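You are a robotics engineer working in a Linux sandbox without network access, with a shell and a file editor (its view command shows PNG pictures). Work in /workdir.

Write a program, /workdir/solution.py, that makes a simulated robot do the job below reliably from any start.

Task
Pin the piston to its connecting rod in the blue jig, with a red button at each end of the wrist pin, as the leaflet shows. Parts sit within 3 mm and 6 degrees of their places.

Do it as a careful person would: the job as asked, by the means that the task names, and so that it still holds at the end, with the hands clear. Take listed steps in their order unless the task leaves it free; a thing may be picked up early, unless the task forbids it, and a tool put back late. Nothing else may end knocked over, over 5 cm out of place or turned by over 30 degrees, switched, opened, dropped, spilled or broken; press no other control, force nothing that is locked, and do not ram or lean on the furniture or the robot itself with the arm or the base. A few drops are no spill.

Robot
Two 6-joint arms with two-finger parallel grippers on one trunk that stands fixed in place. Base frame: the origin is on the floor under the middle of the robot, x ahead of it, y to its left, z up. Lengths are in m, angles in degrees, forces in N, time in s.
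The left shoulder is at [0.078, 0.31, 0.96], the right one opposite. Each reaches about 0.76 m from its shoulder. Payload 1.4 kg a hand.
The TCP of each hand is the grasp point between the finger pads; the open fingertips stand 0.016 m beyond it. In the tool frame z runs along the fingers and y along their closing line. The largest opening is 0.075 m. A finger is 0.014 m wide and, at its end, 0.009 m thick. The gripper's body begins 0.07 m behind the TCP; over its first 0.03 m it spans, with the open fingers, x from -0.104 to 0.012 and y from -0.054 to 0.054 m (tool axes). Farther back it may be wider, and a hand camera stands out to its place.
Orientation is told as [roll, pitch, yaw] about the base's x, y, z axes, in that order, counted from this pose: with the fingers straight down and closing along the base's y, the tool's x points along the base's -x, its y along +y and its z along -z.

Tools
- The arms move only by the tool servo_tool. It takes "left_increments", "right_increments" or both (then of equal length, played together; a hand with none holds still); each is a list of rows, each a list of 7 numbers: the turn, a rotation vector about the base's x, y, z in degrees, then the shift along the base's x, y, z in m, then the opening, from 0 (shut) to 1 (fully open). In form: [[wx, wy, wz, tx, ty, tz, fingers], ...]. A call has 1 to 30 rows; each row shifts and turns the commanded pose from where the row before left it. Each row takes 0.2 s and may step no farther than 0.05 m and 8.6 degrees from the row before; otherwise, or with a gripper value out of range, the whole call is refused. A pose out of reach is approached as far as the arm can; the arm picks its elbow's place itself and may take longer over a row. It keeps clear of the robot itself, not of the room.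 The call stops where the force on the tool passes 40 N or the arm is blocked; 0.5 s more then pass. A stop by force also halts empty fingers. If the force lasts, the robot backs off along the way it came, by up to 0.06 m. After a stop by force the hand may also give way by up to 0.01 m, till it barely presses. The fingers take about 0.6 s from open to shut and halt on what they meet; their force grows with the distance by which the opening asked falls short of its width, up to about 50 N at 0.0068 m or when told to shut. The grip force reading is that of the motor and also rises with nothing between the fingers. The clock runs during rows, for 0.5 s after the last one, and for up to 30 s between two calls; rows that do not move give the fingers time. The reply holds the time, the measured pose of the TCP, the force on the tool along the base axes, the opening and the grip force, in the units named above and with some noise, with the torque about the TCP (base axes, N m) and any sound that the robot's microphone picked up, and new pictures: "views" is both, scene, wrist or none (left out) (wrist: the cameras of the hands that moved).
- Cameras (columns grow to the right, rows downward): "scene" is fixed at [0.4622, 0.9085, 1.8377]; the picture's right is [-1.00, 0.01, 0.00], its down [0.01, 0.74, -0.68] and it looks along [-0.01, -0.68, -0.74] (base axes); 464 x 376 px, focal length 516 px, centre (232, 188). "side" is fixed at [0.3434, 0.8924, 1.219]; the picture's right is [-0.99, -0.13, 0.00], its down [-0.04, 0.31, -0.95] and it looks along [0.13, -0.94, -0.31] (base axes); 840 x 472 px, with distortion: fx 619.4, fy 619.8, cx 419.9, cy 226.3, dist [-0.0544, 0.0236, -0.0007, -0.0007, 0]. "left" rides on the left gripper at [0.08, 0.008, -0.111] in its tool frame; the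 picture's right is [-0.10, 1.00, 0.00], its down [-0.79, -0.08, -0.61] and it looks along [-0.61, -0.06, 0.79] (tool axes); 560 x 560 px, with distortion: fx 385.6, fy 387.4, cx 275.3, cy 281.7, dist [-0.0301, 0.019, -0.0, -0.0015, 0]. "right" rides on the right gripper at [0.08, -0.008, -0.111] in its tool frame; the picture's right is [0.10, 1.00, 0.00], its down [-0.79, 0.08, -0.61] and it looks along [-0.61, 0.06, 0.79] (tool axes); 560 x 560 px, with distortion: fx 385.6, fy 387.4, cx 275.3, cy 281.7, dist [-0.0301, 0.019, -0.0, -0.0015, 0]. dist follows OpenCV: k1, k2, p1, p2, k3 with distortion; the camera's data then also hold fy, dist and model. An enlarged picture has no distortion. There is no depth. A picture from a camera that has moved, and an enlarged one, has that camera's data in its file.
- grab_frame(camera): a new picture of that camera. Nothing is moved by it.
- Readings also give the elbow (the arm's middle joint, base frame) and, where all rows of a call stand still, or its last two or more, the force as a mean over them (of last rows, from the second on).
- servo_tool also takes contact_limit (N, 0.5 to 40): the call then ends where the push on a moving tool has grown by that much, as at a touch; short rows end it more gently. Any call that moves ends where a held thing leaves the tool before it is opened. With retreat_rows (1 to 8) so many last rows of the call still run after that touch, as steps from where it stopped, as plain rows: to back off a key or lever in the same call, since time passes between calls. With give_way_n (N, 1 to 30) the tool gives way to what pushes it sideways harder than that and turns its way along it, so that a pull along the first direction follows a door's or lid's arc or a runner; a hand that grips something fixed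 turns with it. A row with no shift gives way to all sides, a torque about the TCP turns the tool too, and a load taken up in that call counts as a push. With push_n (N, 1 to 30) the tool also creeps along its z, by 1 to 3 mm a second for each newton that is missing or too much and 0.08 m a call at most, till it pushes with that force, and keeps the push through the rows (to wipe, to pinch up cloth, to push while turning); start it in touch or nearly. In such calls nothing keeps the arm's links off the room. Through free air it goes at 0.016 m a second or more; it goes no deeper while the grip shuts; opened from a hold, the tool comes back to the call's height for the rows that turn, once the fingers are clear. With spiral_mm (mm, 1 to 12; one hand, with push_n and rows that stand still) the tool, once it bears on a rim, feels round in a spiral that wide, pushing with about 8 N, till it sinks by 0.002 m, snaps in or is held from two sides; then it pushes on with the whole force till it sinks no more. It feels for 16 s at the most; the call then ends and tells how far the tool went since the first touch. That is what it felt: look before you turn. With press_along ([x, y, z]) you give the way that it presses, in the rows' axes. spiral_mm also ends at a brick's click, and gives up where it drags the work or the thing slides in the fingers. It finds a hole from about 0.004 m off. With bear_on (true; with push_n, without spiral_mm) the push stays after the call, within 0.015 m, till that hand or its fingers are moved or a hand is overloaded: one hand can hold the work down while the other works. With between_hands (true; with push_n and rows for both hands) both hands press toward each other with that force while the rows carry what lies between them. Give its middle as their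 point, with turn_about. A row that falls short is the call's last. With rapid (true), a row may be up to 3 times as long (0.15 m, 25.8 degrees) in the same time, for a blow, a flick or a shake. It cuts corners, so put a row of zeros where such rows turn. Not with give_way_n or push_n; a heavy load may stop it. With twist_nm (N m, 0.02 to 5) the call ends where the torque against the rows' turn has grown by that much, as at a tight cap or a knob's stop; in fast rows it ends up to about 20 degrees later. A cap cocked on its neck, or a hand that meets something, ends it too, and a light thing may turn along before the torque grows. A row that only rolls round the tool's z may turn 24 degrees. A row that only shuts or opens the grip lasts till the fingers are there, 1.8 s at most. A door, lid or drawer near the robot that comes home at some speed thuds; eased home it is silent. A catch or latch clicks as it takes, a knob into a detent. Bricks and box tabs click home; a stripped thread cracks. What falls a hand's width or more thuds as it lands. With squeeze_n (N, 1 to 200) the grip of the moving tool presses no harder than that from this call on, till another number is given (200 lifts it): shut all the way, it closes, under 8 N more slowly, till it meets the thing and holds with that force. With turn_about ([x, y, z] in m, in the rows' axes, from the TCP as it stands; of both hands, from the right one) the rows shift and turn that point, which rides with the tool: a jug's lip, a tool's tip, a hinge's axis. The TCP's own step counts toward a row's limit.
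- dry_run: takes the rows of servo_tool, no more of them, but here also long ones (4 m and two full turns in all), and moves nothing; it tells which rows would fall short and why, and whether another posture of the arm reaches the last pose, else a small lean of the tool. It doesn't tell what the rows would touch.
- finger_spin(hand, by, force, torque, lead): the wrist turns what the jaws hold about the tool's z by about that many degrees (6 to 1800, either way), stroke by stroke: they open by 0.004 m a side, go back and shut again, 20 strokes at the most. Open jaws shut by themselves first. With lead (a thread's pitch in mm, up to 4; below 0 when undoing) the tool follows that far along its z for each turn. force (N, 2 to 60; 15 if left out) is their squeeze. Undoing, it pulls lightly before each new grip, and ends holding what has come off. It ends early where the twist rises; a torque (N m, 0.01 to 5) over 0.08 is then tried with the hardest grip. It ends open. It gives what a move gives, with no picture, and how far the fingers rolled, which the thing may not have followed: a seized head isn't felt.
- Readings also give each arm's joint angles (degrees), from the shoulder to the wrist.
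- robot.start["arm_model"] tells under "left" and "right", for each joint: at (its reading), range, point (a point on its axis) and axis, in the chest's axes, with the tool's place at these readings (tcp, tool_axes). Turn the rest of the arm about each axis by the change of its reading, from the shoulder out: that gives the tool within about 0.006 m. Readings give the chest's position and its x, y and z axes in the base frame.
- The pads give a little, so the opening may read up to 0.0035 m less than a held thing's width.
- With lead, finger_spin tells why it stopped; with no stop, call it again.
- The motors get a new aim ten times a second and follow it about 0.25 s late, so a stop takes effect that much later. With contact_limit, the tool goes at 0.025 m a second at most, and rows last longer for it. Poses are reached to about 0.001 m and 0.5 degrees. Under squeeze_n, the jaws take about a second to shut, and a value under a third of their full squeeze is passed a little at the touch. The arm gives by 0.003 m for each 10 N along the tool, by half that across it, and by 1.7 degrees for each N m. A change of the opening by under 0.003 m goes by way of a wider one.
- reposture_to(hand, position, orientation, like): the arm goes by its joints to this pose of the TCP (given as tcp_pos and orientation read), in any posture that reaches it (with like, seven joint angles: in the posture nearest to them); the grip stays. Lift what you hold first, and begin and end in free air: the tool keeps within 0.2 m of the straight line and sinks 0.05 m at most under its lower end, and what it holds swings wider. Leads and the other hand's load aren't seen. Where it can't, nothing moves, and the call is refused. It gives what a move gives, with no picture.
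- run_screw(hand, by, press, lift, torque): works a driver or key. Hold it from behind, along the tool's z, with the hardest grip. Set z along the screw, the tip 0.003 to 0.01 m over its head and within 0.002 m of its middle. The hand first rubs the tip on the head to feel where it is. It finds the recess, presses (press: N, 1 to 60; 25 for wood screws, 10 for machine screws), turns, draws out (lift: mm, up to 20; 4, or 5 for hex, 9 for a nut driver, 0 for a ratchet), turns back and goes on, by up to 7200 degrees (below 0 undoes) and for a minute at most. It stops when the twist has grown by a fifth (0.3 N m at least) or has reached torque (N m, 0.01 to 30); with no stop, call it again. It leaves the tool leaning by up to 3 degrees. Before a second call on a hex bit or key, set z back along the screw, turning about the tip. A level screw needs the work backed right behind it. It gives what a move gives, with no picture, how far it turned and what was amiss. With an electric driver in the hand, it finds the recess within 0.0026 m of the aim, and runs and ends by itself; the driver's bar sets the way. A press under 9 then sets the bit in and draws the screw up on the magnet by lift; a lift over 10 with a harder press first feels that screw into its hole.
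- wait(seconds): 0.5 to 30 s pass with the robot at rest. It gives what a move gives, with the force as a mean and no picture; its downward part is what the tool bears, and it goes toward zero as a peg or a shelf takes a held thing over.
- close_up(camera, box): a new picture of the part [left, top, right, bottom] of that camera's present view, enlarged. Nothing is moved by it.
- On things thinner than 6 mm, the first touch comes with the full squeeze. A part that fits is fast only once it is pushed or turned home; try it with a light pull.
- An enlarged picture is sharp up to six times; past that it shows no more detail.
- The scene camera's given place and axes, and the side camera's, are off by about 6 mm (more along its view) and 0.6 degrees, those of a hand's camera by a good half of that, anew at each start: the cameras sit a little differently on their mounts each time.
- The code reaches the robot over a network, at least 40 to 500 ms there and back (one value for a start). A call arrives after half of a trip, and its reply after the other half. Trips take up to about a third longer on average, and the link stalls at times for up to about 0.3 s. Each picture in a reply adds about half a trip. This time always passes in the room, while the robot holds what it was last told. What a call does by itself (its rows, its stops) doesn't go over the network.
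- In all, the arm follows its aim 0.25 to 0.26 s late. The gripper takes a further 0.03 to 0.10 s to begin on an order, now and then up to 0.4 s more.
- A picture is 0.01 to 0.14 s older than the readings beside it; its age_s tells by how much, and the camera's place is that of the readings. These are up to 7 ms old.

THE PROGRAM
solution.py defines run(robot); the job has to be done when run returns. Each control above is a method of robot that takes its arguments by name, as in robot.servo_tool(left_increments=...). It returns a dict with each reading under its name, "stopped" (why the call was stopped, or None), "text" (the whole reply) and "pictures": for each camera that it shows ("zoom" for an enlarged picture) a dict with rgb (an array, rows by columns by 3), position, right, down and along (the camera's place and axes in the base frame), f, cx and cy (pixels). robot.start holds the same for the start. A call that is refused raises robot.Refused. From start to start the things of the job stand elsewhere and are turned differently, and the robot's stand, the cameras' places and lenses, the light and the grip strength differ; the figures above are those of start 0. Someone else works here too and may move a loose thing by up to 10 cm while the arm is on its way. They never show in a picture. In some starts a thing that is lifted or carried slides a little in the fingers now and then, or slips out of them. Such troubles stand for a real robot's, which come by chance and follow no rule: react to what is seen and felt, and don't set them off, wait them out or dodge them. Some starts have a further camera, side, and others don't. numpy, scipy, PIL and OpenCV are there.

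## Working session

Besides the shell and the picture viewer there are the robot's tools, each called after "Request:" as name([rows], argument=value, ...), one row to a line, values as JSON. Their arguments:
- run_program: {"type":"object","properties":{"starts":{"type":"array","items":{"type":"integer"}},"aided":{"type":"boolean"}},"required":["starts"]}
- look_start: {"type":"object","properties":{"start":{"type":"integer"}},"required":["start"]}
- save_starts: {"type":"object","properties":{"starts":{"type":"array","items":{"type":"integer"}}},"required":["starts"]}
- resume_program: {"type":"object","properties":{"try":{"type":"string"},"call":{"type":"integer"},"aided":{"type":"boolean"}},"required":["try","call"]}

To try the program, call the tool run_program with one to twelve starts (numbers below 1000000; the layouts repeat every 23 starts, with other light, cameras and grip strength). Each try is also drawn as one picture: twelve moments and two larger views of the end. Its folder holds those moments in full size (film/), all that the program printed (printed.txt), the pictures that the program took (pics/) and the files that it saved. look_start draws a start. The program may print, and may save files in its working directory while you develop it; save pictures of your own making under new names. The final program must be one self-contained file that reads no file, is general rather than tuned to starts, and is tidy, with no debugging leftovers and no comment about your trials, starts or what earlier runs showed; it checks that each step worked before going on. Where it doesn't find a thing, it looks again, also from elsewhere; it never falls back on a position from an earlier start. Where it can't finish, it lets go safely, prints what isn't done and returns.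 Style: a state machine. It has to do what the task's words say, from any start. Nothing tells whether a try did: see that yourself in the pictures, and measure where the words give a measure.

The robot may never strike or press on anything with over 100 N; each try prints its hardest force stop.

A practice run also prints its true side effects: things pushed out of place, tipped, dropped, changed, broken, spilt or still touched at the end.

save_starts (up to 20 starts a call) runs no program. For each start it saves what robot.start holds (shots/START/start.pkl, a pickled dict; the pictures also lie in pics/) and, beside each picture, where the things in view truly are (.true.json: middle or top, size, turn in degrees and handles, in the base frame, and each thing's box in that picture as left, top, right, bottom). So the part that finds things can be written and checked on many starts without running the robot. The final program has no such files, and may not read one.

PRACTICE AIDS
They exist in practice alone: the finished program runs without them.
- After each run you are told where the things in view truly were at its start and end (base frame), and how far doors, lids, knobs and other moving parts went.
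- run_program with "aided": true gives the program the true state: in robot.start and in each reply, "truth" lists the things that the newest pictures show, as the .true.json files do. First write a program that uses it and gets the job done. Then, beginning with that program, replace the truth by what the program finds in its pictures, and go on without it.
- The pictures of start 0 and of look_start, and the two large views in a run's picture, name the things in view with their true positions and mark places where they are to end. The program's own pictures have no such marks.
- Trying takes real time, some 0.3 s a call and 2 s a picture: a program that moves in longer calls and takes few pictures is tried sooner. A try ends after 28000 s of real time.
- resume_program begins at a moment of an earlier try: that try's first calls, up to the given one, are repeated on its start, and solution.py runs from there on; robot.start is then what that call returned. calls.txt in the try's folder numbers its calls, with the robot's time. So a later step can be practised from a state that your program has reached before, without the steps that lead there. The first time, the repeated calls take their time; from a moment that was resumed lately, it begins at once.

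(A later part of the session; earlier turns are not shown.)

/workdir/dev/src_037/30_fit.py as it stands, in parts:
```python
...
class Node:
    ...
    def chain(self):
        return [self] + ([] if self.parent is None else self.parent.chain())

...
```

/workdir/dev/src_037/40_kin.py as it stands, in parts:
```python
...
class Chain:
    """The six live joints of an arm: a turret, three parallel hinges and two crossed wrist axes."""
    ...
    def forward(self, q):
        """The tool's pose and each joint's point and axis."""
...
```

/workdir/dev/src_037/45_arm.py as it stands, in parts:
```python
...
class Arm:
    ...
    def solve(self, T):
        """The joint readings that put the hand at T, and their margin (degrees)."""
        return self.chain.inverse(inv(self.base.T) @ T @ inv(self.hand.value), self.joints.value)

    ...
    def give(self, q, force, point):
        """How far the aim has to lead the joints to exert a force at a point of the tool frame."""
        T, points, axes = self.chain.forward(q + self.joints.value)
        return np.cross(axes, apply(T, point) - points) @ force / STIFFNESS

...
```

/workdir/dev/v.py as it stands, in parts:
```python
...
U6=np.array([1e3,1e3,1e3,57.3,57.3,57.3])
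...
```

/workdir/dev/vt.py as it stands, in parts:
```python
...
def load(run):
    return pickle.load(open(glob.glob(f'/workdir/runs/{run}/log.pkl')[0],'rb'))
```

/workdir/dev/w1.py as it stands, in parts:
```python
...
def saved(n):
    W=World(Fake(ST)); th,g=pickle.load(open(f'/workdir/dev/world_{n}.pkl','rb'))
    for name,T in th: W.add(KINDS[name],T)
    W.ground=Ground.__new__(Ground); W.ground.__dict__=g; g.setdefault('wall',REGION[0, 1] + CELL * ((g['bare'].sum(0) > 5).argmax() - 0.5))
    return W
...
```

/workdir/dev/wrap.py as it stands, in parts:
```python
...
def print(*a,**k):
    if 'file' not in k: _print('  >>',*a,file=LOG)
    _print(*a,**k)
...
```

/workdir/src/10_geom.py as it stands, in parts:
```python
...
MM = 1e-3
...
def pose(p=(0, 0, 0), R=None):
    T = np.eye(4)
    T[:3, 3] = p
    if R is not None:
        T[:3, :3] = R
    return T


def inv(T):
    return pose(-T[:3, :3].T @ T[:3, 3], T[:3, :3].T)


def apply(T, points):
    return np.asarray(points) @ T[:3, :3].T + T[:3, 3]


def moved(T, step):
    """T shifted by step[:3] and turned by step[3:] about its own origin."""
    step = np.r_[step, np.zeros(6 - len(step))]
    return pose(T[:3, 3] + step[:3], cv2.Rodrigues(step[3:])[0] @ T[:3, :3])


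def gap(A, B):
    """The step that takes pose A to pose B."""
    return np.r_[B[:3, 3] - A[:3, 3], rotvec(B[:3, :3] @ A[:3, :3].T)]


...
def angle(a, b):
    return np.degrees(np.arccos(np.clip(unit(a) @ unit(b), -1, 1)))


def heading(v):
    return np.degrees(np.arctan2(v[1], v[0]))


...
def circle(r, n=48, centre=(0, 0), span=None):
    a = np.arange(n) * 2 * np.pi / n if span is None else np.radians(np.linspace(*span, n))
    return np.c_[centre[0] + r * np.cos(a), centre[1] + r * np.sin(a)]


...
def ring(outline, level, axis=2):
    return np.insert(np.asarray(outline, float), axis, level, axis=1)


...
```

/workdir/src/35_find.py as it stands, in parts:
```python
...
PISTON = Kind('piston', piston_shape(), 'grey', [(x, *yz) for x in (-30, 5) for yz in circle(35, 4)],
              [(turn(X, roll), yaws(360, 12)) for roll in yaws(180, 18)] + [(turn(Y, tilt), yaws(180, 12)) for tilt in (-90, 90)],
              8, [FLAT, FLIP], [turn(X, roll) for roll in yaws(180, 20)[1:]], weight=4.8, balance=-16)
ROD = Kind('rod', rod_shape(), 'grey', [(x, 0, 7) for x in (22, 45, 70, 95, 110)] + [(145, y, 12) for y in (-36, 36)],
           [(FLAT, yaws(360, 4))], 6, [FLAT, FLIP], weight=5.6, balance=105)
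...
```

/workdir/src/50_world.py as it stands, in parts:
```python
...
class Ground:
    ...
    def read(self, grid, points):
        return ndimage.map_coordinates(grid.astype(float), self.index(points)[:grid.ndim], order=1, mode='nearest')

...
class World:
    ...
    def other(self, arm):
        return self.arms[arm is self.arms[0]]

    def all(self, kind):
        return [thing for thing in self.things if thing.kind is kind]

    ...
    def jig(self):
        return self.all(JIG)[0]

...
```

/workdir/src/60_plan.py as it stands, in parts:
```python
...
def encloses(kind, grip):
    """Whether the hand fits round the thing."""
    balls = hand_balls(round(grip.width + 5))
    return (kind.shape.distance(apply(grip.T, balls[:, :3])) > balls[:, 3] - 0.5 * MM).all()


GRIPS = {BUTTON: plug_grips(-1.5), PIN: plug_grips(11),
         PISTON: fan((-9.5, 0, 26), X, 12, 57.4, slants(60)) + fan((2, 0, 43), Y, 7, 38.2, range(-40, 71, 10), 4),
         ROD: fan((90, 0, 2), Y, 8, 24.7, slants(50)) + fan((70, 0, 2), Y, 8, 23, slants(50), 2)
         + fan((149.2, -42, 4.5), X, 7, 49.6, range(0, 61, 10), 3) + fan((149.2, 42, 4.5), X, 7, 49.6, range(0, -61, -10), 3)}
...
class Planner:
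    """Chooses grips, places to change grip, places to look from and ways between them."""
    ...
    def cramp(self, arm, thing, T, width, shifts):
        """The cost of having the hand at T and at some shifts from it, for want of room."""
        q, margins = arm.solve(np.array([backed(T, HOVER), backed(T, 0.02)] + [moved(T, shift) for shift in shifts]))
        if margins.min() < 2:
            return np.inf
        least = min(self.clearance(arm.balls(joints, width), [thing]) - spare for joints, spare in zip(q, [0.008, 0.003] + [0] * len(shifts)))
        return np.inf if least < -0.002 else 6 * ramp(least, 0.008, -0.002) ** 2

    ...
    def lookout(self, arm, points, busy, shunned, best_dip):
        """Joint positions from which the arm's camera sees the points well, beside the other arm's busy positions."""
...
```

```bash
cd /workdir; cat dev/wrap.py; cat dev/v.py | head -40; grep -E "^==|>>|!!|TEXT|LOST|route" runs/038_start204/log.txt | sed -E 's/ err \[.*//' | cut -c1-260
```

```text
# ================================================================ development only
import pickle, json, os, time, traceback, io
cv2.setNumThreads(1)
np.set_printoptions(precision=1, suppress=True, linewidth=200)
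U6=np.array([1e3,1e3,1e3,57.3,57.3,57.3])
OPT=OPTIONS
T0=time.time()
LOG=open('log.txt','w',buffering=1)
def log(*a): print(*a,file=LOG)
class Proxy:
    all_truth=[]
    def __init__(s,robot): s.r,s.start,s.n,s.Refused,s.truth,s.t=robot,robot.start,0,robot.Refused,[],0
    def __getattr__(s,name):
        f=getattr(s.r,name)
        def call(**kw):
            s.n+=1; rep=f(**kw); s.t=rep.get('t',s.t); s.last=rep
            if rep.get('pictures') and 'truth' in rep: s.truth=s.truth[-12:]+[(s.n,t) for t in rep['truth']]; s.all_truth.append((s.n,rep['truth']))
            if rep.get('stopped') or 'sound' in rep and rep['sound']: log('   !!',s.n,rep.get('stopped'),rep.get('sound'))
            if name in ('servo_tool','wait'):
                odd=[l for l in rep['text'].split('\n') if l and not l.startswith(('t:','left_','right_','chest','left joints allow','stops so far','right joints allow','truth'))]
                if odd: log('   TEXT',s.n,' | '.join(odd)[:400])
            return rep
        return call
KINDS={k.name:k for k in (JIG,CRADLE,STRIP,PISTON,ROD,PIN,BUTTON)}
class Pk(pickle.Pickler):
    def persistent_id(s,o):
        if isinstance(o,Proxy): return ('robot',)
        if isinstance(o,Kind): return ('kind',o.name)
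        if isinstance(o,Step): return ('step',STEPS.index(o))
        if isinstance(o,Shape):
            for k in KINDS.values():
                if k.shape is o: return ('shape',k.name)
        if isinstance(o,type) and globals().get(o.__name__) is o and o.__module__==Job.__module__: return ('class',o.__name__)
        if isinstance(o,functools._lru_cache_wrapper): return ('fwd',)
class Un(pickle.Unpickler):
    def persistent_load(s,p):
        return {'robot':lambda:s.robot,'kind':lambda n:KINDS[n],'shape':lambda n:KINDS[n].shape,'class':lambda n:globals()[n],'fwd':lambda:None,'step':lambda i:STEPS[i]}[p[0]](*p[1:])
def thaw(path,robot):
    u=Un(open(path,'rb')); u.robot=robot; job,state,n=u.load()
    robot.start=pickle.load(open(os.path.dirname(path)+'/start.pkl','rb')); robot.n=n
    for a in job.world.arms: a.joints.forward=functools.lru_cache(maxsize=32)(a.chain.forward)
    fresh=Job(robot)
    for k,v in fresh.__dict__.items(): job.__dict__.setdefault(k,v)
    if isinstance(job.setbacks,int): job.setbacks=[0]*6
    for t in job.world.things: t.__dict__.setdefault('missing',False)
    if job.world.ground: job.world.ground.__dict__.setdefault('wall',REGION[0, 1] + CELL * ((job.world.ground.bare.sum(0) > 5).argmax() - 0.5))
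    for k,v in fresh.world.__dict__.items(): job.world.__dict__.setdefault(k,v)
    for a,b in zip(job.world.arms,fresh.world.arms):
        for k,v in b.__dict__.items(): a.__dict__.setdefault(k,v)
    return job,state
def overlay(view,things,extra=()):
    im=view.rgb.copy()
    for b in (*things,*extra):
        o=Outline(view,b,things,500)
        for u in np.rint(o.pixels).astype(int): im[u[1],u[0]]=(0,255,0) if b in things else (255,255,0)
    return im
def true_err(W,b):
    R=W.robot; c=apply(b.T,[{PISTON:-0.0085,ROD:0.0835}.get(b.kind,0),0,0]); ts=[np.array(x['centre']) for n,x in R.truth if n>=R.n-1 and x['name'].endswith(b.kind.name)]
    return min((c-x for x in ts),key=np.linalg.norm)*1e3 if ts else None
def wrapm(cls,name):
    def deco(f):
        old=getattr(cls,name); g=lambda s,*a,**k: f(old,s,*a,**k); g.__name__=name; setattr(cls,name,g)
    return deco
def save_views(W,views,tag=''):
    for i,v in enumerate(views): cv2.imwrite(f'v{W.robot.n:03d}_{i}{tag}.jpg',overlay(v,W.things,[a.hand for a in W.arms if a.camera is v.camera])[::-1,::-1,::-1],[1,88])
def keep_look(W,views,tag='lk'):
    raw=[v.rgb for v in views]; mem=[v.memory for v in views]
    for v in views: v.rgb,v.memory,v.unexplained=cv2.imencode('.png',v.rgb)[1],{},None
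    with open(f'{tag}_{W.robot.n:03d}.pkl','wb') as f: Pk(f).dump(((JOB,views),None,W.robot.n))
    for v,r,m in zip(views,raw,mem): v.rgb,v.memory,v.unexplained=r,m,np.ones(r.shape[:2],np.float32)
@wrapm(World,'look')
def _(old,W,*views):
    keep_look(W,views); t=time.time(); lost=old(W,*views); save_views(W,views)
    log(f'  look #{W.robot.n} {time.time()-t:.1f}s',' '.join(f'{b.kind.name[:3]}{b.quality:.2f}/{b.shown:.1f}' for b in W.things if getattr(b,'shown',0)>0.05),'LOST '+str([b.kind.name for b in lost]) if lost else '',
        *(['err',true_err(W,JOB.part)] if W.robot.truth and JOB.part else []))
    return lost
@wrapm(World,'take_stock')
def _(old,W,views):
    keep_look(W,views,'sv'); t=time.time()
    try: old(W,views)
    finally: save_views(W,views,'s')
    log(f'  stock {time.time()-t:.0f}s',*[f'{b.kind.name} {b.p*1e3} up{angle(b.T[:3,2],Z):.0f};' for b in W.things])
@wrapm(Job,'offset')
def _(old,J,step,part):
    r=old(J,step,part); log(f'    offset depth {r[0]*1e3:.1f} (mouth {step.mouth*1e3:.0f}) aside {r[1]*1e3} tilt {r[2]:.1f}'); return r
def tell(T):
    z=T[:3,2]; return '(%.2f %.2f lean %.0f to %.0f%s)'%(T[0,3],T[1,3],angle(z,-Z),heading(z),'' if T[2,0]<0 else ' back')
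@wrapm(Planner,'route')
def _(old,P,*a,**k):
    t=time.time(); legs=old(P,*a,**k); log(f'  route {time.time()-t:.1f}s',' | '.join(f'{a.side[0]} w{g.width:.0f} {tell(A@g.T)}->{tell(B@g.T)}' for a,g,A,B in legs)); return legs
@wrapm(Planner,'way')
def _(old,P,arm,q):
    t=time.time(); r=old(P,arm,q); log(f'  way {arm.side[0]} {time.time()-t:.1f}s to {tell(arm.pose_at(q))} n{len(r[0])} lack {r[1]*1e3:.0f}'); return r
@wrapm(Arm,'follow')
def _(old,A,st,*a,**k):
    T=A.pose_at(st[-1]); g0=gap(A.hand.T,T)*U6
    try: old(A,st,*a,**k)
    finally:
        g=gap(A.hand.T,T)*U6; f=k.get('force')
        log(f'  move #{A.robot.n} {A.side[0]} want {g0[:3]} left {g[:3]} {np.linalg.norm(g[3:]):.1f}d bias {np.degrees(A.bias)} F {A.force}',*(['push',np.array(f,float)] if f is not None else []),f'w{A.width:.1f}')
        DATA.write(json.dumps([A.side,A.q.tolist(),A.aim.tolist(),f is not None,A.held.kind.name if A.bearing else None,A.held.value.tolist() if A.bearing else None,A.force.tolist(),A.robot.last[A.side+'_torque']])+'\n')
DATA=open('moves.txt','w',buffering=1)
@wrapm(Job,'attempt')
def _(old,J,state):
    R=J.world.robot; log(f'== {state.__name__} #{R.n} t={R.t:.0f} cpu={time.process_time():.0f} step {len(J.fitted)}')
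    with open(f'cp_{R.n}.pkl','wb') as f: Pk(f).dump((J,state.__name__,R.n))
    if [state.__name__,len(J.fitted)]==OPT.get('stop') or max(J.setbacks)>=OPT.get('setbacks',99) or time.time()-T0>OPT.get('minutes',999)*60: return None
    return old(J,state)
_print=print
def print(*a,**k):
    if 'file' not in k: _print('  >>',*a,file=LOG)
    _print(*a,**k)
def run(robot):
    global JOB
    R=Proxy(robot)
    try:
        if OPT.get('resume'): JOB,state=thaw(OPT['resume'],R)
        else: JOB,state=Job(R),'survey'
        pickle.dump(R.start,open('start.pkl','wb'))
        if OPT.get('script'): exec(open(OPT['script']).read(),globals())
        else: JOB.run(getattr(JOB,OPT.get('state') or state))
    except Exception: log(traceback.format_exc()); _print(traceback.format_exc()[-600:])
    json.dump(R.all_truth,open('truth.json','w')); log('end',R.n,R.t,time.process_time())
import pickle, glob, json, sys, time, os
from PIL import Image
for _f in sorted(glob.glob('/workdir/src/[0-9]*.py')):
    exec(compile(open(_f).read(), _f, 'exec'))
np.set_printoptions(precision=3, suppress=True, linewidth=170)
U6=np.array([1e3,1e3,1e3,57.3,57.3,57.3])
def campose(pic):
    return pose(pic['position'],square_up(np.c_[pic['right'],pic['down'],pic['along']]))
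def draw(view, bodies, screens=(), k=1.0, col=(0,255,0), crop=None, im=None):
    if im is None: im=cv2.resize(view.rgb,None,fx=k,fy=k,interpolation=cv2.INTER_CUBIC)
    for b in bodies:
        o=Outline(view,b,screens,1500)
        for u in (o.pixels+0.5)*k-0.5: im[int(round(u[1])),int(round(u[0]))]=col
    return im
def sheet(ims, cols, out='/workdir/pics/a.png', size=None):
    if size: ims=[cv2.resize(i,None,fx=size/max(i.shape),fy=size/max(i.shape),interpolation=cv2.INTER_AREA) for i in ims]
    w=max(i.shape[1] for i in ims); h=max(i.shape[0] for i in ims)
    W=np.zeros((h*((len(ims)+cols-1)//cols),w*cols,3),np.uint8)
    for n,i in enumerate(ims): W[h*(n//cols):h*(n//cols)+i.shape[0],w*(n%cols):w*(n%cols)+i.shape[1]]=i
    Image.fromarray(W).save(out)
def grid(view, k=1.6, step=50):
    im=cv2.resize(view.rgb,None,fx=k,fy=k,interpolation=cv2.INTER_CUBIC)
    for u in range(0,view.size[0],step):
        for v in range(0,view.size[1],step): cv2.drawMarker(im,(int(u*k),int(v*k)),(255,255,0),0,5)
        cv2.putText(im,str(u),(int(u*k),12),0,0.4,(255,255,0))
    for v in range(0,view.size[1],step): cv2.putText(im,str(v),(0,int(v*k)),0,0.4,(255,255,0))
    return im
def ortho(view, T, x0,x1,y0,y1,z,res=0.25):
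    xs,ys=np.meshgrid(np.arange(x0,x1,res),np.arange(y1,y0,-res))
    im=view.sample(view.rgb,view.project(apply(T,np.stack([xs,ys,0*xs+z],-1)*MM))).copy()
    for x in range(int(np.ceil(x0/10))*10,int(x1),10):
        for y in range(int(np.ceil(y0/10))*10,int(y1),10): cv2.drawMarker(im,(int((x-x0)/res),int((y1-y)/res)),(255,255,0),0,3)
        if x%20==0: cv2.putText(im,str(x),(int((x-x0)/res),10),0,0.35,(255,255,0))
    for y in range(int(np.ceil(y0/20))*20,int(y1),20): cv2.putText(im,str(y),(0,int((y1-y)/res)),0,0.35,(255,255,0))
    return im
def load(run):
    return pickle.load(open(glob.glob(f'/workdir/runs/{run}/log.pkl')[0],'rb'))
== survey #0 t=0 cpu=1 step 0
== choose #38 t=146 cpu=69 step 0
== fetch #38 t=146 cpu=69 step 0
  route 5.9s l w23 (0.36 0.10 lean 27 to 0)->(0.60 0.17 lean 25 to -15)
== carry #49 t=217 cpu=73 step 0
  route 3.8s l w22 (0.36 0.10 lean 25 to 0)->(0.59 0.17 lean 25 to -15)
== present #50 t=217 cpu=75 step 0
== enter #62 t=264 cpu=79 step 0
== lower #68 t=277 cpu=81 step 0
== check #74 t=295 cpu=82 step 0
== choose #76 t=295 cpu=83 step 1
== fetch #76 t=295 cpu=83 step 1
  route 2.2s l w57 (0.37 0.39 lean 3 to 8 back)->(0.39 -0.00 lean 0 to 0 back) | l w57 (0.39 0.00 lean 30 to -120)->(0.59 0.18 lean 30 to -0)
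== carry #90 t=362 cpu=87 step 1
  route 4.7s l w57 (0.37 0.38 lean 2 to 1)->(0.39 -0.00 lean 0 to -46) | l w57 (0.39 0.00 lean 30 to -120)->(0.59 0.18 lean 30 to -0)
== park #91 t=362 cpu=89 step 1
== fetch #103 t=412 cpu=91 step 1
  route 2.1s l w57 (0.39 0.00 lean 30 to -116)->(0.60 0.18 lean 30 to -0)
== carry #112 t=446 cpu=94 step 1
  route 3.7s l w57 (0.39 0.00 lean 30 to -116)->(0.59 0.18 lean 30 to -0)
== present #113 t=446 cpu=95 step 1
== enter #131 t=501 cpu=103 step 1
== lower #149 t=539 cpu=110 step 1
== check #155 t=558 cpu=111 step 1
== choose #157 t=558 cpu=112 step 2
== fetch #157 t=558 cpu=112 step 2
  route 0.5s r w25 (0.48 -0.18 lean 0 to 134 back)->(0.48 -0.18 lean 0 to 0 back) | l w50 (0.42 -0.13 lean 40 to -90)->(0.55 0.02 lean 40 to -0)
== carry #170 t=622 cpu=116 step 2
  route 2.9s r w25 (0.48 -0.18 lean 1 to -127)->(0.48 -0.18 lean 0 to -125 back) | l w50 (0.41 -0.16 lean 40 to -70)->(0.55 0.02 lean 40 to -0)
== park #171 t=622 cpu=117 step 2
== fetch #185 t=684 cpu=120 step 2
  route 1.8s l w50 (0.41 -0.16 lean 42 to -70)->(0.55 0.02 lean 40 to -0)
== carry #199 t=742 cpu=123 step 2
  route 0.4s l w52 (0.41 -0.16 lean 40 to -71)->(0.55 0.02 lean 42 to -2)
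== present #200 t=742 cpu=123 step 2
== slide #214 t=794 cpu=127 step 2
== centre #250 t=872 cpu=140 step 2
== check #326 t=1033 cpu=163 step 2
== review #328 t=1033 cpu=164 step 2
== check #331 t=1047 cpu=165 step 2
  >> Setback: the rod does not sit right.
== recover #333 t=1047 cpu=166 step 2
== choose #333 t=1047 cpu=166 step 2
== fetch #333 t=1047 cpu=166 step 2
  route 0.4s r w50 (0.55 0.03 lean 44 to -4)->(0.55 0.03 lean 40 to -0)
   !! 343 stopped in row 28 (right hand): the arm was blocked; the commanded pose is now the measured one None
   TEXT 343 stopped in row 28 (right hand): the arm was blocked; the commanded pose is now the measured one
  >> Setback: the right arm was stopped: stopped in row 28 (right hand): the arm was blocked; the commanded pose is now the measured one.
== recover #343 t=1090 cpu=168 step 2
   !! 346 stopped in row 30 (right hand): the arm was blocked; the commanded pose is now the measured one None
   TEXT 346 stopped in row 30 (right hand): the arm was blocked; the commanded pose is now the measured one
  >> Setback: the right arm was stopped: stopped in row 30 (right hand): the arm was blocked; the commanded pose is now the measured one.
== recover #346 t=1105 cpu=168 step 2
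   !! 347 stopped in row 9 (right hand): the arm was blocked; the commanded pose is now the measured one None
   TEXT 347 stopped in row 9 (right hand): the arm was blocked; the commanded pose is now the measured one
  >> Setback: the right arm was stopped: stopped in row 9 (right hand): the arm was blocked; the commanded pose is now the measured one.
== recover #347 t=1108 cpu=169 step 2
   !! 348 stopped in row 9 (right hand): the arm was blocked; the commanded pose is now the measured one None
   TEXT 348 stopped in row 9 (right hand): the arm was blocked; the commanded pose is now the measured one
  >> Setback: the right arm was stopped: stopped in row 9 (right hand): the arm was blocked; the commanded pose is now the measured one.
== recover #348 t=1112 cpu=169 step 2
   !! 350 stopped in row 19 (right hand): the arm was blocked; the commanded pose is now the measured one None
   TEXT 350 stopped in row 19 (right hand): the arm was blocked; the commanded pose is now the measured one
  >> Setback: the right arm was stopped: stopped in row 19 (right hand): the arm was blocked; the commanded pose is now the measured one.
== recover #350 t=1120 cpu=169 step 2
   !! 352 stopped in row 19 (right hand): the arm was blocked; the commanded pose is now the measured one None
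   TEXT 352 stopped in row 19 (right hand): the arm was blocked; the commanded pose is now the measured one
  >> Setback: the right arm was stopped: stopped in row 19 (right hand): the arm was blocked; the commanded pose is now the measured one.
== recover #352 t=1128 cpu=169 step 2
   !! 353 stopped in row 9 (right hand): the arm was blocked; the commanded pose is now the measured one None
   TEXT 353 stopped in row 9 (right hand): the arm was blocked; the commanded pose is now the measured one
  >> Setback: the right arm was stopped: stopped in row 9 (right hand): the arm was blocked; the commanded pose is now the measured one.
== recover #353 t=1131 cpu=169 step 2
   !! 355 stopped in row 19 (right hand): the arm was blocked; the commanded pose is now the measured one None
   TEXT 355 stopped in row 19 (right hand): the arm was blocked; the commanded pose is now the measured one
  >> Setback: the right arm was stopped: stopped in row 19 (right hand): the arm was blocked; the commanded pose is now the measured one.
== recover #355 t=1138 cpu=169 step 2
   !! 357 stopped in row 19 (right hand): the arm was blocked; the commanded pose is now the measured one None
   TEXT 357 stopped in row 19 (right hand): the arm was blocked; the commanded pose is now the measured one
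  >> Setback: the right arm was stopped: stopped in row 19 (right hand): the arm was blocked; the commanded pose is now the measured one.
== give_up #357 t=1146 cpu=169 step 2
== put_back #357 t=1146 cpu=169 step 2
   !! 361 stopped in row 30 (right hand): the arm was blocked; the commanded pose is now the measured one None
   TEXT 361 stopped in row 30 (right hand): the arm was blocked; the commanded pose is now the measured one
  >> Setback: the right arm was stopped: stopped in row 30 (right hand): the arm was blocked; the commanded pose is now the measured one.
== give_up #361 t=1169 cpu=171 step 2
== put_back #361 t=1169 cpu=171 step 2
== finish #366 t=1193 cpu=173 step 2
== report #369 t=1209 cpu=174 step 2
  >> Not done: the rod between the bosses; the pin through piston and rod; the second button on the pin.
```

```bash
cd /workdir; export OMP_NUM_THREADS=1; cat > dev/w5.py <<'E'
exec(open('/workdir/dev/w1.py').read().split("if __name__")[0])
import sys
def sag(arm,thing,T,grip):
    q,m=arm.solve(T)
    hold=inv(grip.T)
    lead=arm.give(q,thing.kind.weight*Z,apply(hold,thing.kind.balance))
    g=gap(arm.chain.forward(q)[0],arm.chain.forward(q+lead)[0])
    return np.linalg.norm(g[:3])*1e3,np.degrees(np.linalg.norm(g[3:])),m,q
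for n in map(int,sys.argv[1:]):
    W=saved(n); P=Planner(W); J=W.jig.T; print('\n',n,'L',n%23,J[:2,3].round(3),round(heading(J[:3,0])))
    W.all(PISTON)[0].value=J@pose(64.8*MM*Z)
    rod=W.all(ROD)[0]; goal=J@pose(63.7*MM*Z); entry=J[:3,:3]@(50*X)*MM
    rod.value=goal
    out=[]
    for arm in W.arms:
        for g in GRIPS[ROD]:
            if not encloses(ROD,g): continue
            T=goal@g.T
            s,d,m,q=sag(arm,rod,T,g)
            if m<3 or T[2,2]>-0.3: continue
            c=P.cramp(arm,rod,T,g.width+10,[entry,0*Z])
            if c==np.inf: continue
            arm.held=rod; rod.parent,rod.value=arm.hand,inv(g.T)
            hands=[moved(moved(T,entry),0.025*Z),moved(T,entry),T]
            busy=list(arm.solve(np.array(hands))[0])
            pts=apply(goal@pose(0.024*X),np.vstack([ring(circle(0.014,6),z) for z in (0.002,0.012)]))
            o=W.other(arm); lk=P.lookout(o,pts,busy,[],58)
            arm.held=None; rod.parent,rod.value=None,goal
            out.append(f'{arm.side[0]}w{g.width:.0f} l{angle(T[:3,2],-Z):.0f}>{heading(T[:3,2]):.0f}{"" if T[2,0]<0 else "b"} m{m:.0f} c{c:.1f} sag{s:.0f}/{d:.1f} {"-" if lk is None else "LK"}')
    print('   '+'\n   '.join(' | '.join(out[i:i+4]) for i in range(0,len(out),4)))
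E
timeout 500 python3 dev/w5.py 92 93 94 96 101 106 108 112 113 110 2>&1 | tail -80
```

```text
 92 L 0 [0.611 0.031] -89
   rw50 l30>1 m30 c1.2 sag48/8.3 LK | rw50 l40>1 m48 c0.5 sag56/9.7 LK | rw50 l50>1 m58 c0.6 sag62/11.0 LK | rw50 l60>1 m54 c0.7 sag66/12.0 LK

 93 L 1 [0.614 0.123] -91
   lw50 l50>-1 m29 c0.6 sag54/8.4 - | lw50 l60>-1 m42 c0.7 sag56/8.9 - | rw50 l30>-1 m10 c1.2 sag50/8.5 LK | rw50 l40>-1 m27 c0.5 sag57/9.9 LK
   rw50 l50>-1 m42 c0.6 sag63/11.1 LK | rw50 l60>-1 m45 c0.7 sag66/12.1 LK

 94 L 2 [0.616 0.034] -89
   rw50 l30>1 m27 c1.2 sag49/8.4 LK | rw50 l40>1 m46 c0.5 sag56/9.8 LK | rw50 l50>1 m58 c0.6 sag62/11.0 LK | rw50 l60>1 m55 c0.7 sag66/12.1 LK

 96 L 4 [0.6   0.071] -91
   lw50 l60>-1 m29 c1.7 sag55/8.5 - | rw50 l30>-1 m27 c1.2 sag48/8.4 LK | rw50 l40>-1 m45 c0.5 sag55/9.7 LK | rw50 l50>-1 m53 c0.6 sag61/11.0 LK
   rw50 l60>-1 m48 c0.7 sag64/12.0 LK

 101 L 9 [0.622 0.026] -90
   rw50 l30>0 m27 c1.2 sag49/8.4 LK | rw50 l40>0 m45 c0.5 sag56/9.8 LK | rw50 l50>0 m58 c0.6 sag62/11.0 LK | rw50 l60>0 m55 c0.7 sag66/12.1 LK

 106 L 14 [0.62  0.126] -90
   lw50 l50>-0 m27 c0.6 sag54/8.4 - | lw50 l60>-0 m40 c0.7 sag57/8.9 - | rw50 l30>-0 m7 c1.2 sag51/8.6 LK | rw50 l40>-0 m24 c0.5 sag58/9.9 LK
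   rw50 l50>-0 m39 c0.6 sag64/11.1 LK | rw50 l60>-0 m45 c0.7 sag67/12.2 LK

 108 L 16 [0.601 0.065] -91
   lw50 l60>-1 m29 c2.1 sag55/8.5 - | rw50 l30>-1 m28 c1.2 sag48/8.4 LK | rw50 l40>-1 m46 c0.5 sag55/9.7 LK | rw50 l50>-1 m53 c0.6 sag61/10.9 LK
   rw50 l60>-1 m48 c0.7 sag64/12.0 LK

 112 L 20 [0.598 0.172] -90
   lw50 l30>-0 m16 c2.8 sag42/6.7 - | lw50 l40>-0 m32 c0.5 sag48/7.7 - | lw50 l50>-0 m48 c0.6 sag52/8.4 - | lw50 l60>-0 m44 c0.7 sag54/8.9 -
   rw50 l30>-0 m3 c3.9 sag50/8.5 LK | rw50 l40>-0 m19 c0.5 sag57/9.8 LK | rw50 l50>-0 m34 c0.6 sag62/11.0 LK | rw50 l60>-0 m40 c0.7 sag65/12.0 LK

 113 L 21 [0.622 0.114] -91
   lw50 l50>-1 m24 c1.6 sag55/8.4 - | lw50 l60>-1 m37 c0.7 sag57/8.9 - | rw50 l30>-1 m9 c1.2 sag51/8.6 LK | rw50 l40>-1 m26 c0.5 sag58/9.9 LK
   rw50 l50>-1 m42 c0.6 sag63/11.1 LK | rw50 l60>-1 m46 c0.7 sag67/12.1 LK

 110 L 18 [0.562 0.123] -90
   lw50 l40>-0 m31 c0.5 sag45/7.2 - | lw50 l50>-0 m45 c0.6 sag48/7.8 - | lw50 l60>-0 m38 c0.7 sag50/8.2 - | rw25 l50>90 m6 c5.1 sag41/6.3 LK
   rw50 l30>-0 m29 c1.2 sag47/8.3 LK | rw50 l40>-0 m46 c0.5 sag54/9.6 LK | rw50 l50>-0 m48 c0.6 sag58/10.8 LK | rw50 l60>-0 m42 c0.7 sag61/11.7 LK
```

```bash
cd /workdir; export OMP_NUM_THREADS=1; cat dev/y2.py; grep -c blocked runs/03[5-8]*/log.txt | grep -v ':0'; sed 's/038/037/' dev/y2.py > /tmp/y2.py; timeout 300 python3 /tmp/y2.py; timeout 300 python3 dev/y2.py; cat dev/s22.py; cat runs/042*/printed.txt | head -60
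```

```text
exec(open('/workdir/dev/off.py').read())
st=pickle.load(open('/workdir/runs/038_start204/start.pkl','rb')); C={s:Chain(st,s) for s in ('left','right')}
for f in sorted(glob.glob('/workdir/runs/038*/moves.txt')):
    L=[json.loads(l) for l in open(f)]; out=[]
    for l in L:
        g=gap(C[l[0]].forward(l[1])[0],C[l[0]].forward(l[2])[0])*U6
        out.append((round(np.linalg.norm(g[:3])),round(np.linalg.norm(g[3:]),1),l[0][0],str(l[4]),round(l[6][2],1)))
    print(f[14:26],sorted(out)[-3:],max(out,key=lambda o:o[1]))
runs/038_start204/log.txt:30
038_start187 [(58, np.float64(10.8), 'r', 'rod', -4.4), (60, np.float64(10.9), 'r', 'rod', -6.2), (60, np.float64(11.2), 'r', 'rod', -6.5)] (60, np.float64(11.2), 'r', 'rod', -6.5)
038_start188 [(52, np.float64(8.8), 'r', 'rod', -6.5), (53, np.float64(8.7), 'r', 'rod', -6.2), (53, np.float64(8.7), 'r', 'rod', -5.6)] (52, np.float64(8.8), 'r', 'rod', -6.5)
038_start189 [(54, np.float64(9.7), 'r', 'rod', -6.5), (54, np.float64(9.9), 'r', 'rod', -5.1), (54, np.float64(10.3), 'r', 'rod', -5.7)] (54, np.float64(10.3), 'r', 'rod', -5.7)
038_start191 [(27, np.float64(4.1), 'l', 'piston', -6.5), (28, np.float64(4.2), 'l', 'piston', -4.9), (30, np.float64(5.5), 'r', 'rod', -4.9)] (30, np.float64(5.5), 'r', 'rod', -4.9)
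038_start192 [(32, np.float64(4.5), 'r', 'rod', -6.5), (32, np.float64(4.8), 'r', 'rod', -6.1), (33, np.float64(4.7), 'r', 'rod', -6.0)] (30, np.float64(5.0), 'l', 'None', 4.5)
038_start195 [(31, np.float64(4.4), 'r', 'rod', -5.4), (31, np.float64(4.6), 'r', 'rod', -6.1), (33, np.float64(4.5), 'r', 'rod', -6.1)] (28, np.float64(5.1), 'l', 'None', 7.3)
038_start197 [(32, np.float64(5.5), 'l', 'piston', -5.1), (33, np.float64(5.3), 'l', 'piston', -4.5), (35, np.float64(6.1), 'l', 'None', 5.6)] (35, np.float64(6.1), 'l', 'None', 5.6)
038_start200 [(53, np.float64(9.6), 'l', 'None', 6.0), (54, np.float64(8.0), 'l', 'pin', 4.2), (69, np.float64(10.6), 'l', 'pin', 9.5)] (69, np.float64(10.6), 'l', 'pin', 9.5)
038_start203 [(36, np.float64(6.4), 'r', 'piston', -4.6), (37, np.float64(6.4), 'r', 'piston', -5.3), (53, np.float64(8.6), 'r', 'piston', -4.6)] (53, np.float64(8.6), 'r', 'piston', -4.6)
038_start204 [(53, np.float64(8.0), 'l', 'rod', -6.6), (56, np.float64(9.1), 'r', 'rod', -5.0), (64, np.float64(10.5), 'l', 'rod', -6.7)] (45, np.float64(10.6), 'r', 'None', 2.2)
038_start205 [(59, np.float64(9.9), 'r', 'rod', -5.1), (59, np.float64(10.0), 'r', 'rod', -6.3), (60, np.float64(9.9), 'r', 'rod', -4.7)] (59, np.float64(10.0), 'r', 'rod', -6.3)
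038_start206 [(33, np.float64(5.1), 'l', 'rod', -6.1), (33, np.float64(5.2), 'l', 'rod', -6.5), (42, np.float64(6.7), 'l', 'rod', -6.5)] (42, np.float64(6.7), 'l', 'rod', -6.5)
J=JOB; W=J.world; A=J.arm; R=W.robot
def show(tag):
    g=gap(A.chain.forward(A.q)[0],A.chain.forward(A.aim)[0])*U6
    log('---',tag,R.n,'p',A.hand.p*1e3,'aim-q',g,f'|{np.linalg.norm(g[:3]):.1f} {np.linalg.norm(g[3:]):.1f}|','F',A.force,'T',R.last['right_torque'],'t',R.t)
def attempt(tag,f):
    try: f()
    except Setback as e: log('STOP',e); show(tag); return False
    show(tag); return True
MODE={'give_way_n':30}
real=R.r.servo_tool
class Sw:
    def __init__(s,r): s.r=r
    def __getattr__(s,n): return getattr(s.r,n)
    def servo_tool(s,**k):
        k.pop('give_way_n'); return s.r.servo_tool(**k,**MODE)
R.r=Sw(R.r)
A.read(R.wait(seconds=1)); R0=turn(Z,62)@A.hand.T[:3,:3]
def at(x,extra): return pose([x,-0.36,0.84],turn(Y,-extra)@R0)
attempt('go',lambda:J.go_to(A,at(0.56,0)))
for mode in OPT['modes']:
    MODE=mode; log('MODE',mode)
    for x,e in ((0.56,0),(0.58,5),(0.6,8),(0.61,11),(0.62,14),(0.64,14),(0.66,14),(0.68,18),(0.70,22)):
        if not attempt(f'x {x} {e}',lambda:A.nudge(at(x,e))): break
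    MODE={'give_way_n':30}
    for k in range(4):
        if attempt('back',lambda:A.follow([A.solve(at(0.5,-5))[0]],15)) and np.linalg.norm(gap(A.hand.T,at(0.5,-5))[:3])<0.004: breakTraceback (most recent call last):
  File "/tmp/y2.py", line 2, in <module>
    st=pickle.load(open('/workdir/runs/037_start204/start.pkl','rb')); C={s:Chain(st,s) for s in ('left','right')}
                   ~~~~^^^^^^^^^^^^^^^^^^^^^^^^^^^^^^^^^^^^^^^^^^^^^
FileNotFoundError: [Errno 2] No such file or directory: '/workdir/runs/037_start204/start.pkl'
```

```bash
cd /workdir; export OMP_NUM_THREADS=1; sed "s#runs/038\*/moves#runs/03[567]*/moves#" dev/y2.py > /tmp/y2.py; timeout 300 python3 /tmp/y2.py | sed 's/np.float64//g' | cut -c1-140; grep -E "^---|STOP|MODE" runs/042*/log.txt | cut -c1-200 | head -60
```

```text
035_start138 [(1, (0.2), 'r', 'None', 0.1), (2, (0.3), 'l', 'None', 0.7), (2, (0.4), 'l', 'None', -1.3)] (2, (0.4), 'l', 'None', -1.3)
035_start140 [(1, (0.1), 'r', 'None', -0.5), (1, (0.3), 'l', 'None', -0.8), (2, (0.4), 'l', 'None', -0.7)] (2, (0.4), 'l', 'None', -0.7)
035_start143 [(1, (0.1), 'r', 'None', 0.2), (1, (0.2), 'l', 'None', -0.2), (1, (0.2), 'l', 'None', 1.0)] (1, (0.2), 'l', 'None', -0.2)
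035_start144 [(1, (0.1), 'l', 'None', -0.2), (1, (0.2), 'l', 'None', 0.7), (1, (0.4), 'r', 'None', -2.0)] (1, (0.4), 'r', 'None', -2.0)
035_start150 [(0, (0.2), 'l', 'None', -0.2), (1, (0.2), 'l', 'None', -0.3), (1, (0.2), 'r', 'None', -1.1)] (1, (0.2), 'l', 'None', -0.3)
035_start154 [(1, (0.1), 'l', 'None', 0.6), (1, (0.3), 'r', 'None', -0.1), (2, (0.3), 'l', 'None', 0.2)] (1, (0.3), 'r', 'None', -0.1)
036_start138 [(60, (10.1), 'r', 'rod', -6.2), (61, (10.0), 'r', 'rod', -7.1), (61, (10.2), 'r', 'rod', -5.5)] (61, (10.2), 'r', 'rod', -5.5)
036_start140 [(58, (10.1), 'r', 'rod', -5.8), (58, (10.1), 'r', 'rod', -5.5), (59, (10.2), 'r', 'rod', -6.1)] (59, (10.2), 'r', 'rod', -6.1)
036_start143 [(60, (11.3), 'r', 'rod', -6.7), (60, (11.3), 'r', 'rod', -4.7), (61, (11.1), 'r', 'rod', -5.3)] (60, (11.3), 'r', 'rod', -4.7)
036_start144 [(47, (7.6), 'r', 'piston', -4.5), (48, (7.6), 'r', 'piston', -5.2), (48, (7.8), 'r', 'piston', -5.7)] (48, (7.8), 'r', 'piston
036_start150 [(4, (0.6), 'l', 'button', -1.0), (4, (0.6), 'l', 'button', 0.7), (6, (1.4), 'r', 'None', 2.7)] (6, (1.4), 'r', 'None', 2.7)
036_start154 [(51, (8.5), 'r', 'rod', -6.7), (51, (8.5), 'r', 'rod', -5.7), (53, (8.8), 'l', 'None', 5.9)] (53, (8.8), 'l', 'None', 5.9)
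037_start162 [(59, (10.4), 'r', 'rod', -5.2), (60, (10.2), 'r', 'rod', -5.0), (60, (10.4), 'r', 'rod', -5.9)] (60, (10.4), 'r', 'rod', -5.9)
037_start164 [(39, (6.0), 'r', 'rod', -6.1), (39, (6.0), 'r', 'rod', -5.5), (44, (7.8), 'l', 'piston', -4.9)] (44, (7.8), 'l', 'piston', -4.
037_start168 [(56, (9.9), 'r', 'rod', -6.4), (57, (9.9), 'r', 'rod', -5.3), (70, (12.2), 'l', 'None', 10.8)] (70, (12.2), 'l', 'None', 10.8)
037_start169 [(45, (8.6), 'l', 'piston', -3.8), (47, (7.1), 'l', 'piston', 8.3), (53, (9.4), 'l', 'piston', 5.7)] (53, (9.4), 'l', 'piston',
037_start171 [(42, (7.5), 'l', 'piston', -5.7), (43, (7.5), 'l', 'piston', -6.1), (43, (7.5), 'l', 'piston', -4.7)] (42, (7.5), 'l', 'piston
037_start172 [(31, (4.1), 'r', 'rod', -5.4), (31, (4.3), 'r', 'rod', -6.1), (31, (4.3), 'r', 'rod', -5.7)] (30, (5.3), 'l', 'None', 5.1)
037_start173 [(55, (9.9), 'r', 'rod', -3.9), (55, (10.1), 'r', 'rod', -7.0), (56, (10.1), 'r', 'rod', -4.5)] (55, (10.1), 'r', 'rod', -7.0)
037_start174 [(30, (5.9), 'l', 'piston', -5.6), (31, (4.7), 'l', 'piston', -6.0), (36, (6.1), 'l', 'None', 4.7)] (36, (6.1), 'l', 'None', 4.
037_start175 [(66, (11.3), 'r', 'rod', -6.3), (66, (11.3), 'r', 'rod', -5.5), (66, (11.4), 'r', 'rod', -5.4)] (64, (11.6), 'r', 'rod', -5.7)
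037_start176 [(40, (6.1), 'l', 'piston', -5.0), (41, (6.3), 'l', 'piston', -5.4), (45, (7.3), 'l', 'None', 4.4)] (45, (7.3), 'l', 'None', 4.
037_start179 [(49, (7.5), 'l', 'rod', -5.5), (49, (7.5), 'l', 'rod', -4.8), (52, (9.4), 'l', 'rod', -5.7)] (52, (9.4), 'l', 'rod', -5.7)
037_start180 [(37, (6.9), 'r', 'piston', -5.2), (38, (6.5), 'r', 'piston', -5.2), (50, (8.5), 'r', 'piston', -6.1)] (50, (8.5), 'r', 'piston
--- go 169 p [ 560.  -360.   839.3] aim-q [26.4  0.  39.   0.4 -8.3  0.3] |47.1 8.3| F [-0.8 -0.2 -6. ] T [-0.21, 0.2, 0.0] t 541.0
MODE {'give_way_n': 30}
--- x 0.56 0 170 p [ 559.7 -360.1  840.7] aim-q [26.5  0.2 38.2  0.3 -8.2  0.6] |46.5 8.2| F [ 2.9 -0.8 -7.2] T [-0.22, 0.22, -0.01] t 544.8
--- x 0.58 5 171 p [ 579.7 -361.2  837.5] aim-q [28.1  1.3 45.5  0.2 -8.9  0.7] |53.5 9.0| F [ 0.7  0.4 -6.4] T [-0.26, 0.25, -0.03] t 550.0
--- x 0.6 8 172 p [ 596.9 -361.3  839.9] aim-q [31.5  2.5 49.4  0.3 -9.6  0.5] |58.6 9.6| F [-0.8 -0.3 -6.4] T [-0.24, 0.21, -0.02] t 554.7
STOP the right arm was stopped: stopped in row 20 (right hand): the arm was blocked; the commanded pose is now the measured one
--- x 0.61 11 173 p [ 585.  -361.9  812.7] aim-q [ 2.6  0.9  2.9 -0.2 -0.5  0.2] |4.0 0.6| F [-0.7 -0.5 -5.1] T [-0.19, 0.11, -0.05] t 559.8
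--- back 175 p [ 524.4 -358.1  858.4] aim-q [13.6  0.5 18.5  0.  -4.2  0.5] |22.9 4.2| F [ 2.6 -0.6 -5. ] T [-0.23, 0.19, -0.01] t 568.0
--- back 176 p [ 504.7 -359.9  845.8] aim-q [19.7 -0.1 22.1  0.2 -5.3  0.3] |29.6 5.3| F [-3.1  1.4 -5.5] T [-0.22, 0.22, 0.02] t 572.0
--- back 177 p [ 503.7 -359.4  842.8] aim-q [18.6 -0.2 21.2  0.2 -5.3  0.2] |28.2 5.3| F [ 0.9 -0.9 -6.4] T [-0.22, 0.27, 0.04] t 575.8
--- back 178 p [ 500.1 -359.8  841.4] aim-q [20.4 -0.4 21.3  0.1 -5.6  0.4] |29.5 5.6| F [-2.6 -0.4 -6.3] T [-0.22, 0.18, -0.01] t 579.4
MODE {}
--- x 0.56 0 180 p [ 559.5 -360.5  838. ] aim-q [24.1 -0.1 31.4  0.2 -6.7  0.3] |39.5 6.8| F [-0.5 -0.4 -6.3] T [-0.25, 0.21, 0.01] t 589.0
--- x 0.58 5 181 p [ 580.8 -359.5  837.9] aim-q [24.8 -0.8 38.2  0.1 -7.8  0.3] |45.6 7.8| F [-1.1  1.2 -6.1] T [-0.24, 0.24, -0.01] t 594.0
--- x 0.6 8 182 p [ 602.  -359.9  840.9] aim-q [25.3 -1.2 43.4  0.1 -8.5  0.3] |50.2 8.5| F [ 2.5 -0.4 -5. ] T [-0.2, 0.23, 0.03] t 598.7
--- x 0.61 11 183 p [ 609.5 -361.1  839.8] aim-q [26.8 -0.2 46.8  0.1 -8.9  0.6] |53.9 8.9| F [-1.  -0.3 -6.7] T [-0.22, 0.15, -0.03] t 603.5
STOP the right arm was stopped: stopped in row 20 (right hand): the arm was blocked; the commanded pose is now the measured one
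--- x 0.62 14 184 p [ 591.4 -360.9  809.1] aim-q [-2.9 -1.3 -2.  -0.3  0.6  0.2] |3.8 0.7| F [ 0.2  0.  -5.3] T [-0.21, 0.1, -0.02] t 608.6
--- back 186 p [ 524.6 -360.3  860.1] aim-q [13.5  1.  18.2 -0.  -4.1  0.4] |22.6 4.1| F [-1.9 -0.2 -6.8] T [-0.24, 0.19, 0.04] t 616.8
--- back 187 p [ 504.9 -358.8  846. ] aim-q [19.6 -0.9 22.   0.2 -5.3  0.4] |29.5 5.3| F [ 1.1  0.9 -5.6] T [-0.23, 0.28, -0.01] t 621.0
--- back 188 p [ 505.2 -359.9  841.6] aim-q [18.3 -1.3 22.6  0.2 -5.3  0.2] |29.1 5.3| F [ 3.2 -1.  -5.1] T [-0.2, 0.23, 0.05] t 624.8
--- back 189 p [ 499.7 -361.6  841.8] aim-q [20.7  0.3 22.   0.1 -5.7  0.4] |30.2 5.8| F [ 1.  -0.2 -4.9] T [-0.27, 0.26, -0.05] t 628.4
MODE {'contact_limit': 40}
--- x 0.56 0 191 p [ 557.7 -359.9  838.1] aim-q [26.4  0.4 33.7 -0.  -7.1  0.4] |42.8 7.1| F [ 0.1  0.4 -6.2] T [-0.22, 0.22, -0.01] t 643.4
--- x 0.58 5 192 p [ 579.7 -358.3  839.3] aim-q [27.9 -1.4 39.3 -0.  -8.1  0.3] |48.2 8.1| F [-8.5  0.5 -5.7] T [-0.23, 0.2, 0.0] t 653.9
--- x 0.6 8 193 p [ 601.4 -361.9  839.4] aim-q [27.   0.7 43.8  0.1 -8.5  0.4] |51.4 8.5| F [ 0.3  0.6 -6.6] T [-0.26, 0.2, 0.01] t 664.5
--- x 0.61 11 194 p [ 610.3 -360.4  838.9] aim-q [27.9  0.6 48.3  0.2 -9.   0.3] |55.8 9.0| F [ 7.  -0.7 -7.4] T [-0.27, 0.32, -0.01] t 674.7
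STOP the right arm was stopped: stopped in row 20 (right hand): the arm was blocked; the commanded pose is now the measured one
--- x 0.62 14 195 p [ 593.6 -359.8  812.2] aim-q [-1.5 -0.5 -1.  -0.3  0.5  0. ] |1.8 0.6| F [ 0.  -1.1 -3.3] T [-0.21, 0.13, -0.05] t 685.4
--- back 197 p [ 524.1 -358.3  859.9] aim-q [13.5 -0.7 18.2  0.  -4.1  0.3] |22.7 4.1| F [ 3.  -1.1 -5.1] T [-0.27, 0.3, 0.03] t 693.5
--- back 198 p [ 508.  -360.   846.4] aim-q [17.3 -0.6 20.2  0.1 -4.9  0.3] |26.6 4.9| F [ 0.4 -0.7 -5.3] T [-0.22, 0.2, 0.02] t 697.7
--- back 199 p [ 500.6 -362.3  842.7] aim-q [21.3  1.6 22.9  0.1 -5.5  0.5] |31.3 5.6| F [ 0.4  0.3 -5.1] T [-0.26, 0.28, 0.0] t 701.3
MODE {'give_way_n': 30}
--- x 0.56 0 201 p [ 561.6 -360.3  839.2] aim-q [22.5  2.1 31.7  0.  -6.7  0.6] |39.0 6.7| F [ 0.2  0.2 -6.8] T [-0.24, 0.22, 0.0] t 711.1
--- x 0.58 5 202 p [ 579.8 -359.5  840.4] aim-q [25.3  1.5 36.8  0.1 -7.8  0.5] |44.7 7.8| F [ 1.  -0.1 -5.6] T [-0.22, 0.26, -0.06] t 716.3
--- x 0.6 8 203 p [ 599.7 -359.9  838.1] aim-q [26.3  1.4 42.8  0.1 -8.3  0.6] |50.2 8.4| F [-1.5 -0.1 -6.2] T [-0.22, 0.22, 0.02] t 721.3
--- x 0.61 11 204 p [ 611.1 -359.8  839.7] aim-q [25.6  1.2 45.9  0.2 -8.6  0.3] |52.5 8.6| F [-1.5  0.9 -6.8] T [-0.21, 0.16, 0.0] t 725.9
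STOP the right arm was stopped: stopped in row 20 (right hand): the arm was blocked; the commanded pose is now the measured one
--- x 0.62 14 205 p [ 594.1 -359.8  810.4] aim-q [-4.   0.1 -2.8 -0.4  0.8  0.1] |4.9 0.9| F [ 0.9 -0.1 -3.9] T [-0.19, 0.12, 0.0] t 731.0
--- back 207 p [ 523.7 -358.1  860.5] aim-q [13.5 -1.1 18.1  0.1 -4.1  0.3] |22.6 4.1| F [-0.5  0.3 -5.9] T [-0.25, 0.21, -0.03] t 739.3
--- back 208 p [ 506.5 -359.6  846.3] aim-q [17.6 -0.8 20.1  0.1 -5.   0.2] |26.7 5.0| F [-2.3  0.  -6.1] T [-0.22, 0.18, -0.02] t 743.5
--- back 209 p [ 502.  -359.5  842. ] aim-q [19.1 -1.5 21.3  0.2 -5.3  0.3] |28.7 5.3| F [ 0.2  0.  -5.8] T [-0.21, 0.17, -0.01] t 747.1
```

```bash
cd /workdir; export OMP_NUM_THREADS=1; cat > /tmp/y3.py <<'E'
exec(open('/workdir/dev/off.py').read())
np.set_printoptions(precision=1)
st=pickle.load(open('/workdir/runs/038_start204/start.pkl','rb')); C={s:Chain(st,s) for s in ('left','right')}
for f in sorted(glob.glob('/workdir/runs/03[678]*/moves.txt')+glob.glob('/workdir/runs/04*/moves.txt')):
    L=[json.loads(l) for l in open(f)]; out=[]
    for l in L:
        if l[4]!='rod': continue
        A=C[l[0]].forward(l[1])[0]
        g=gap(A,C[l[0]].forward(l[2])[0])*U6
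        out.append((g[2],np.linalg.norm(g[:3]),g[:3]@A[:3,:3],np.degrees(np.array(l[2])-l[1]),A[:3,3],l[0][0],g[:3]))
    if not out: continue
    o=max(out,key=lambda o:o[0])
    if o[1]>48: print(f[14:26],o[5],'z%.0f n%.0f'%o[:2],o[6],'tool',o[2],'joints',o[3],'at',o[4]*100)
E
timeout 300 python3 /tmp/y3.py
```

```text
036_start138 r z50 n61 [33.2 12.8 49.8] tool [-56.7  16.4 -16.2] joints [ 0.3 -2.6 -2.1 -5.4  0.1  0.9] at [ 56.7 -17.9  82.7]
036_start140 r z46 n59 [33.8 12.7 46.2] tool [-56.    9.8 -14.6] joints [-0.1 -2.5 -1.5 -6.   0.1  0.8] at [ 57.3 -12.9  80. ]
036_start143 r z49 n60 [30.5 17.1 49.4] tool [-57.6  16.4  -8.6] joints [ 0.  -2.6 -1.5 -6.3  0.8  1. ] at [51.9 -7.8 80.2]
036_start154 r z43 n51 [24.6 10.2 43.1] tool [-44.3  14.5 -19.7] joints [-0.  -2.7 -1.5 -3.9 -0.2  1. ] at [ 57.5 -11.7  84.9]
037_start162 r z50 n60 [29.6 14.3 49.8] tool [-55.4  13.9 -17.3] joints [-0.1 -2.8 -1.4 -5.8  0.1  1. ] at [56.7 -7.6 83.2]
037_start168 r z47 n57 [26.2 17.9 46.8] tool [-51.2  16.5 -17.5] joints [-0.  -2.8 -1.4 -5.3  1.4  0.9] at [51.9  1.9 81.2]
037_start173 r z44 n56 [30.5 15.9 44.2] tool [-52.1  12.1 -16.8] joints [-0.4 -2.9 -1.1 -5.8  0.5  0.9] at [52.6 -2.9 79.9]
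037_start175 r z57 n66 [29.8 17.3 56.8] tool [-62.9  17.3 -12.3] joints [-0.  -2.6 -1.9 -6.3  1.1  0.9] at [56.9 -2.  80.9]
037_start179 l z44 n49 [20.2 -7.5 43.9] tool [-44.8  -7.3 -18.4] joints [-0.1 -2.9 -0.7 -3.8  2.8 -1. ] at [51.4 -8.5 83.4]
038_start187 r z50 n60 [28.  16.1 50.2] tool [-58.2  12.5  -5.3] joints [-0.1 -2.4 -1.4 -6.8  0.7  0.9] at [51.9 -6.7 81.5]
038_start188 r z44 n53 [26.2 13.7 44.1] tool [-46.6  15.9 -19.9] joints [ 0.1 -2.7 -1.5 -4.3  0.4  0.7] at [56.8 -6.3 81.8]
038_start189 r z42 n53 [27.7 16.9 42.3] tool [-48.7  16.2 -14.6] joints [ 0.1 -2.7 -1.  -5.4  0.2  1.1] at [52.2 -7.6 80.2]
038_start200 r z43 n51 [25.5 13.4 42.5] tool [-44.6  18.2 -18. ] joints [-0.  -2.5 -1.2 -4.8 -0.1  0.9] at [57.2 -6.4 82.9]
038_start204 l z54 n64 [ 22.2 -26.2  53.8] tool [-60.8  10.5 -16.5] joints [ 0.1 -2.6 -1.8 -5.9  0.  -0.7] at [ 42.6 -16.6  81.4]
038_start205 r z50 n59 [28.2 15.6 49.9] tool [-52.   21.2 -19.5] joints [ 0.1 -2.9 -1.4 -5.2  0.9  0.8] at [57.2 -3.5 80.6]
042_start188 r z49 n59 [31.5  2.5 49.3] tool [-56.5   5.  -14.6] joints [ 0.2 -2.2 -2.1 -5.2 -1.1  0.9] at [ 61.6 -35.7  85.3]
```

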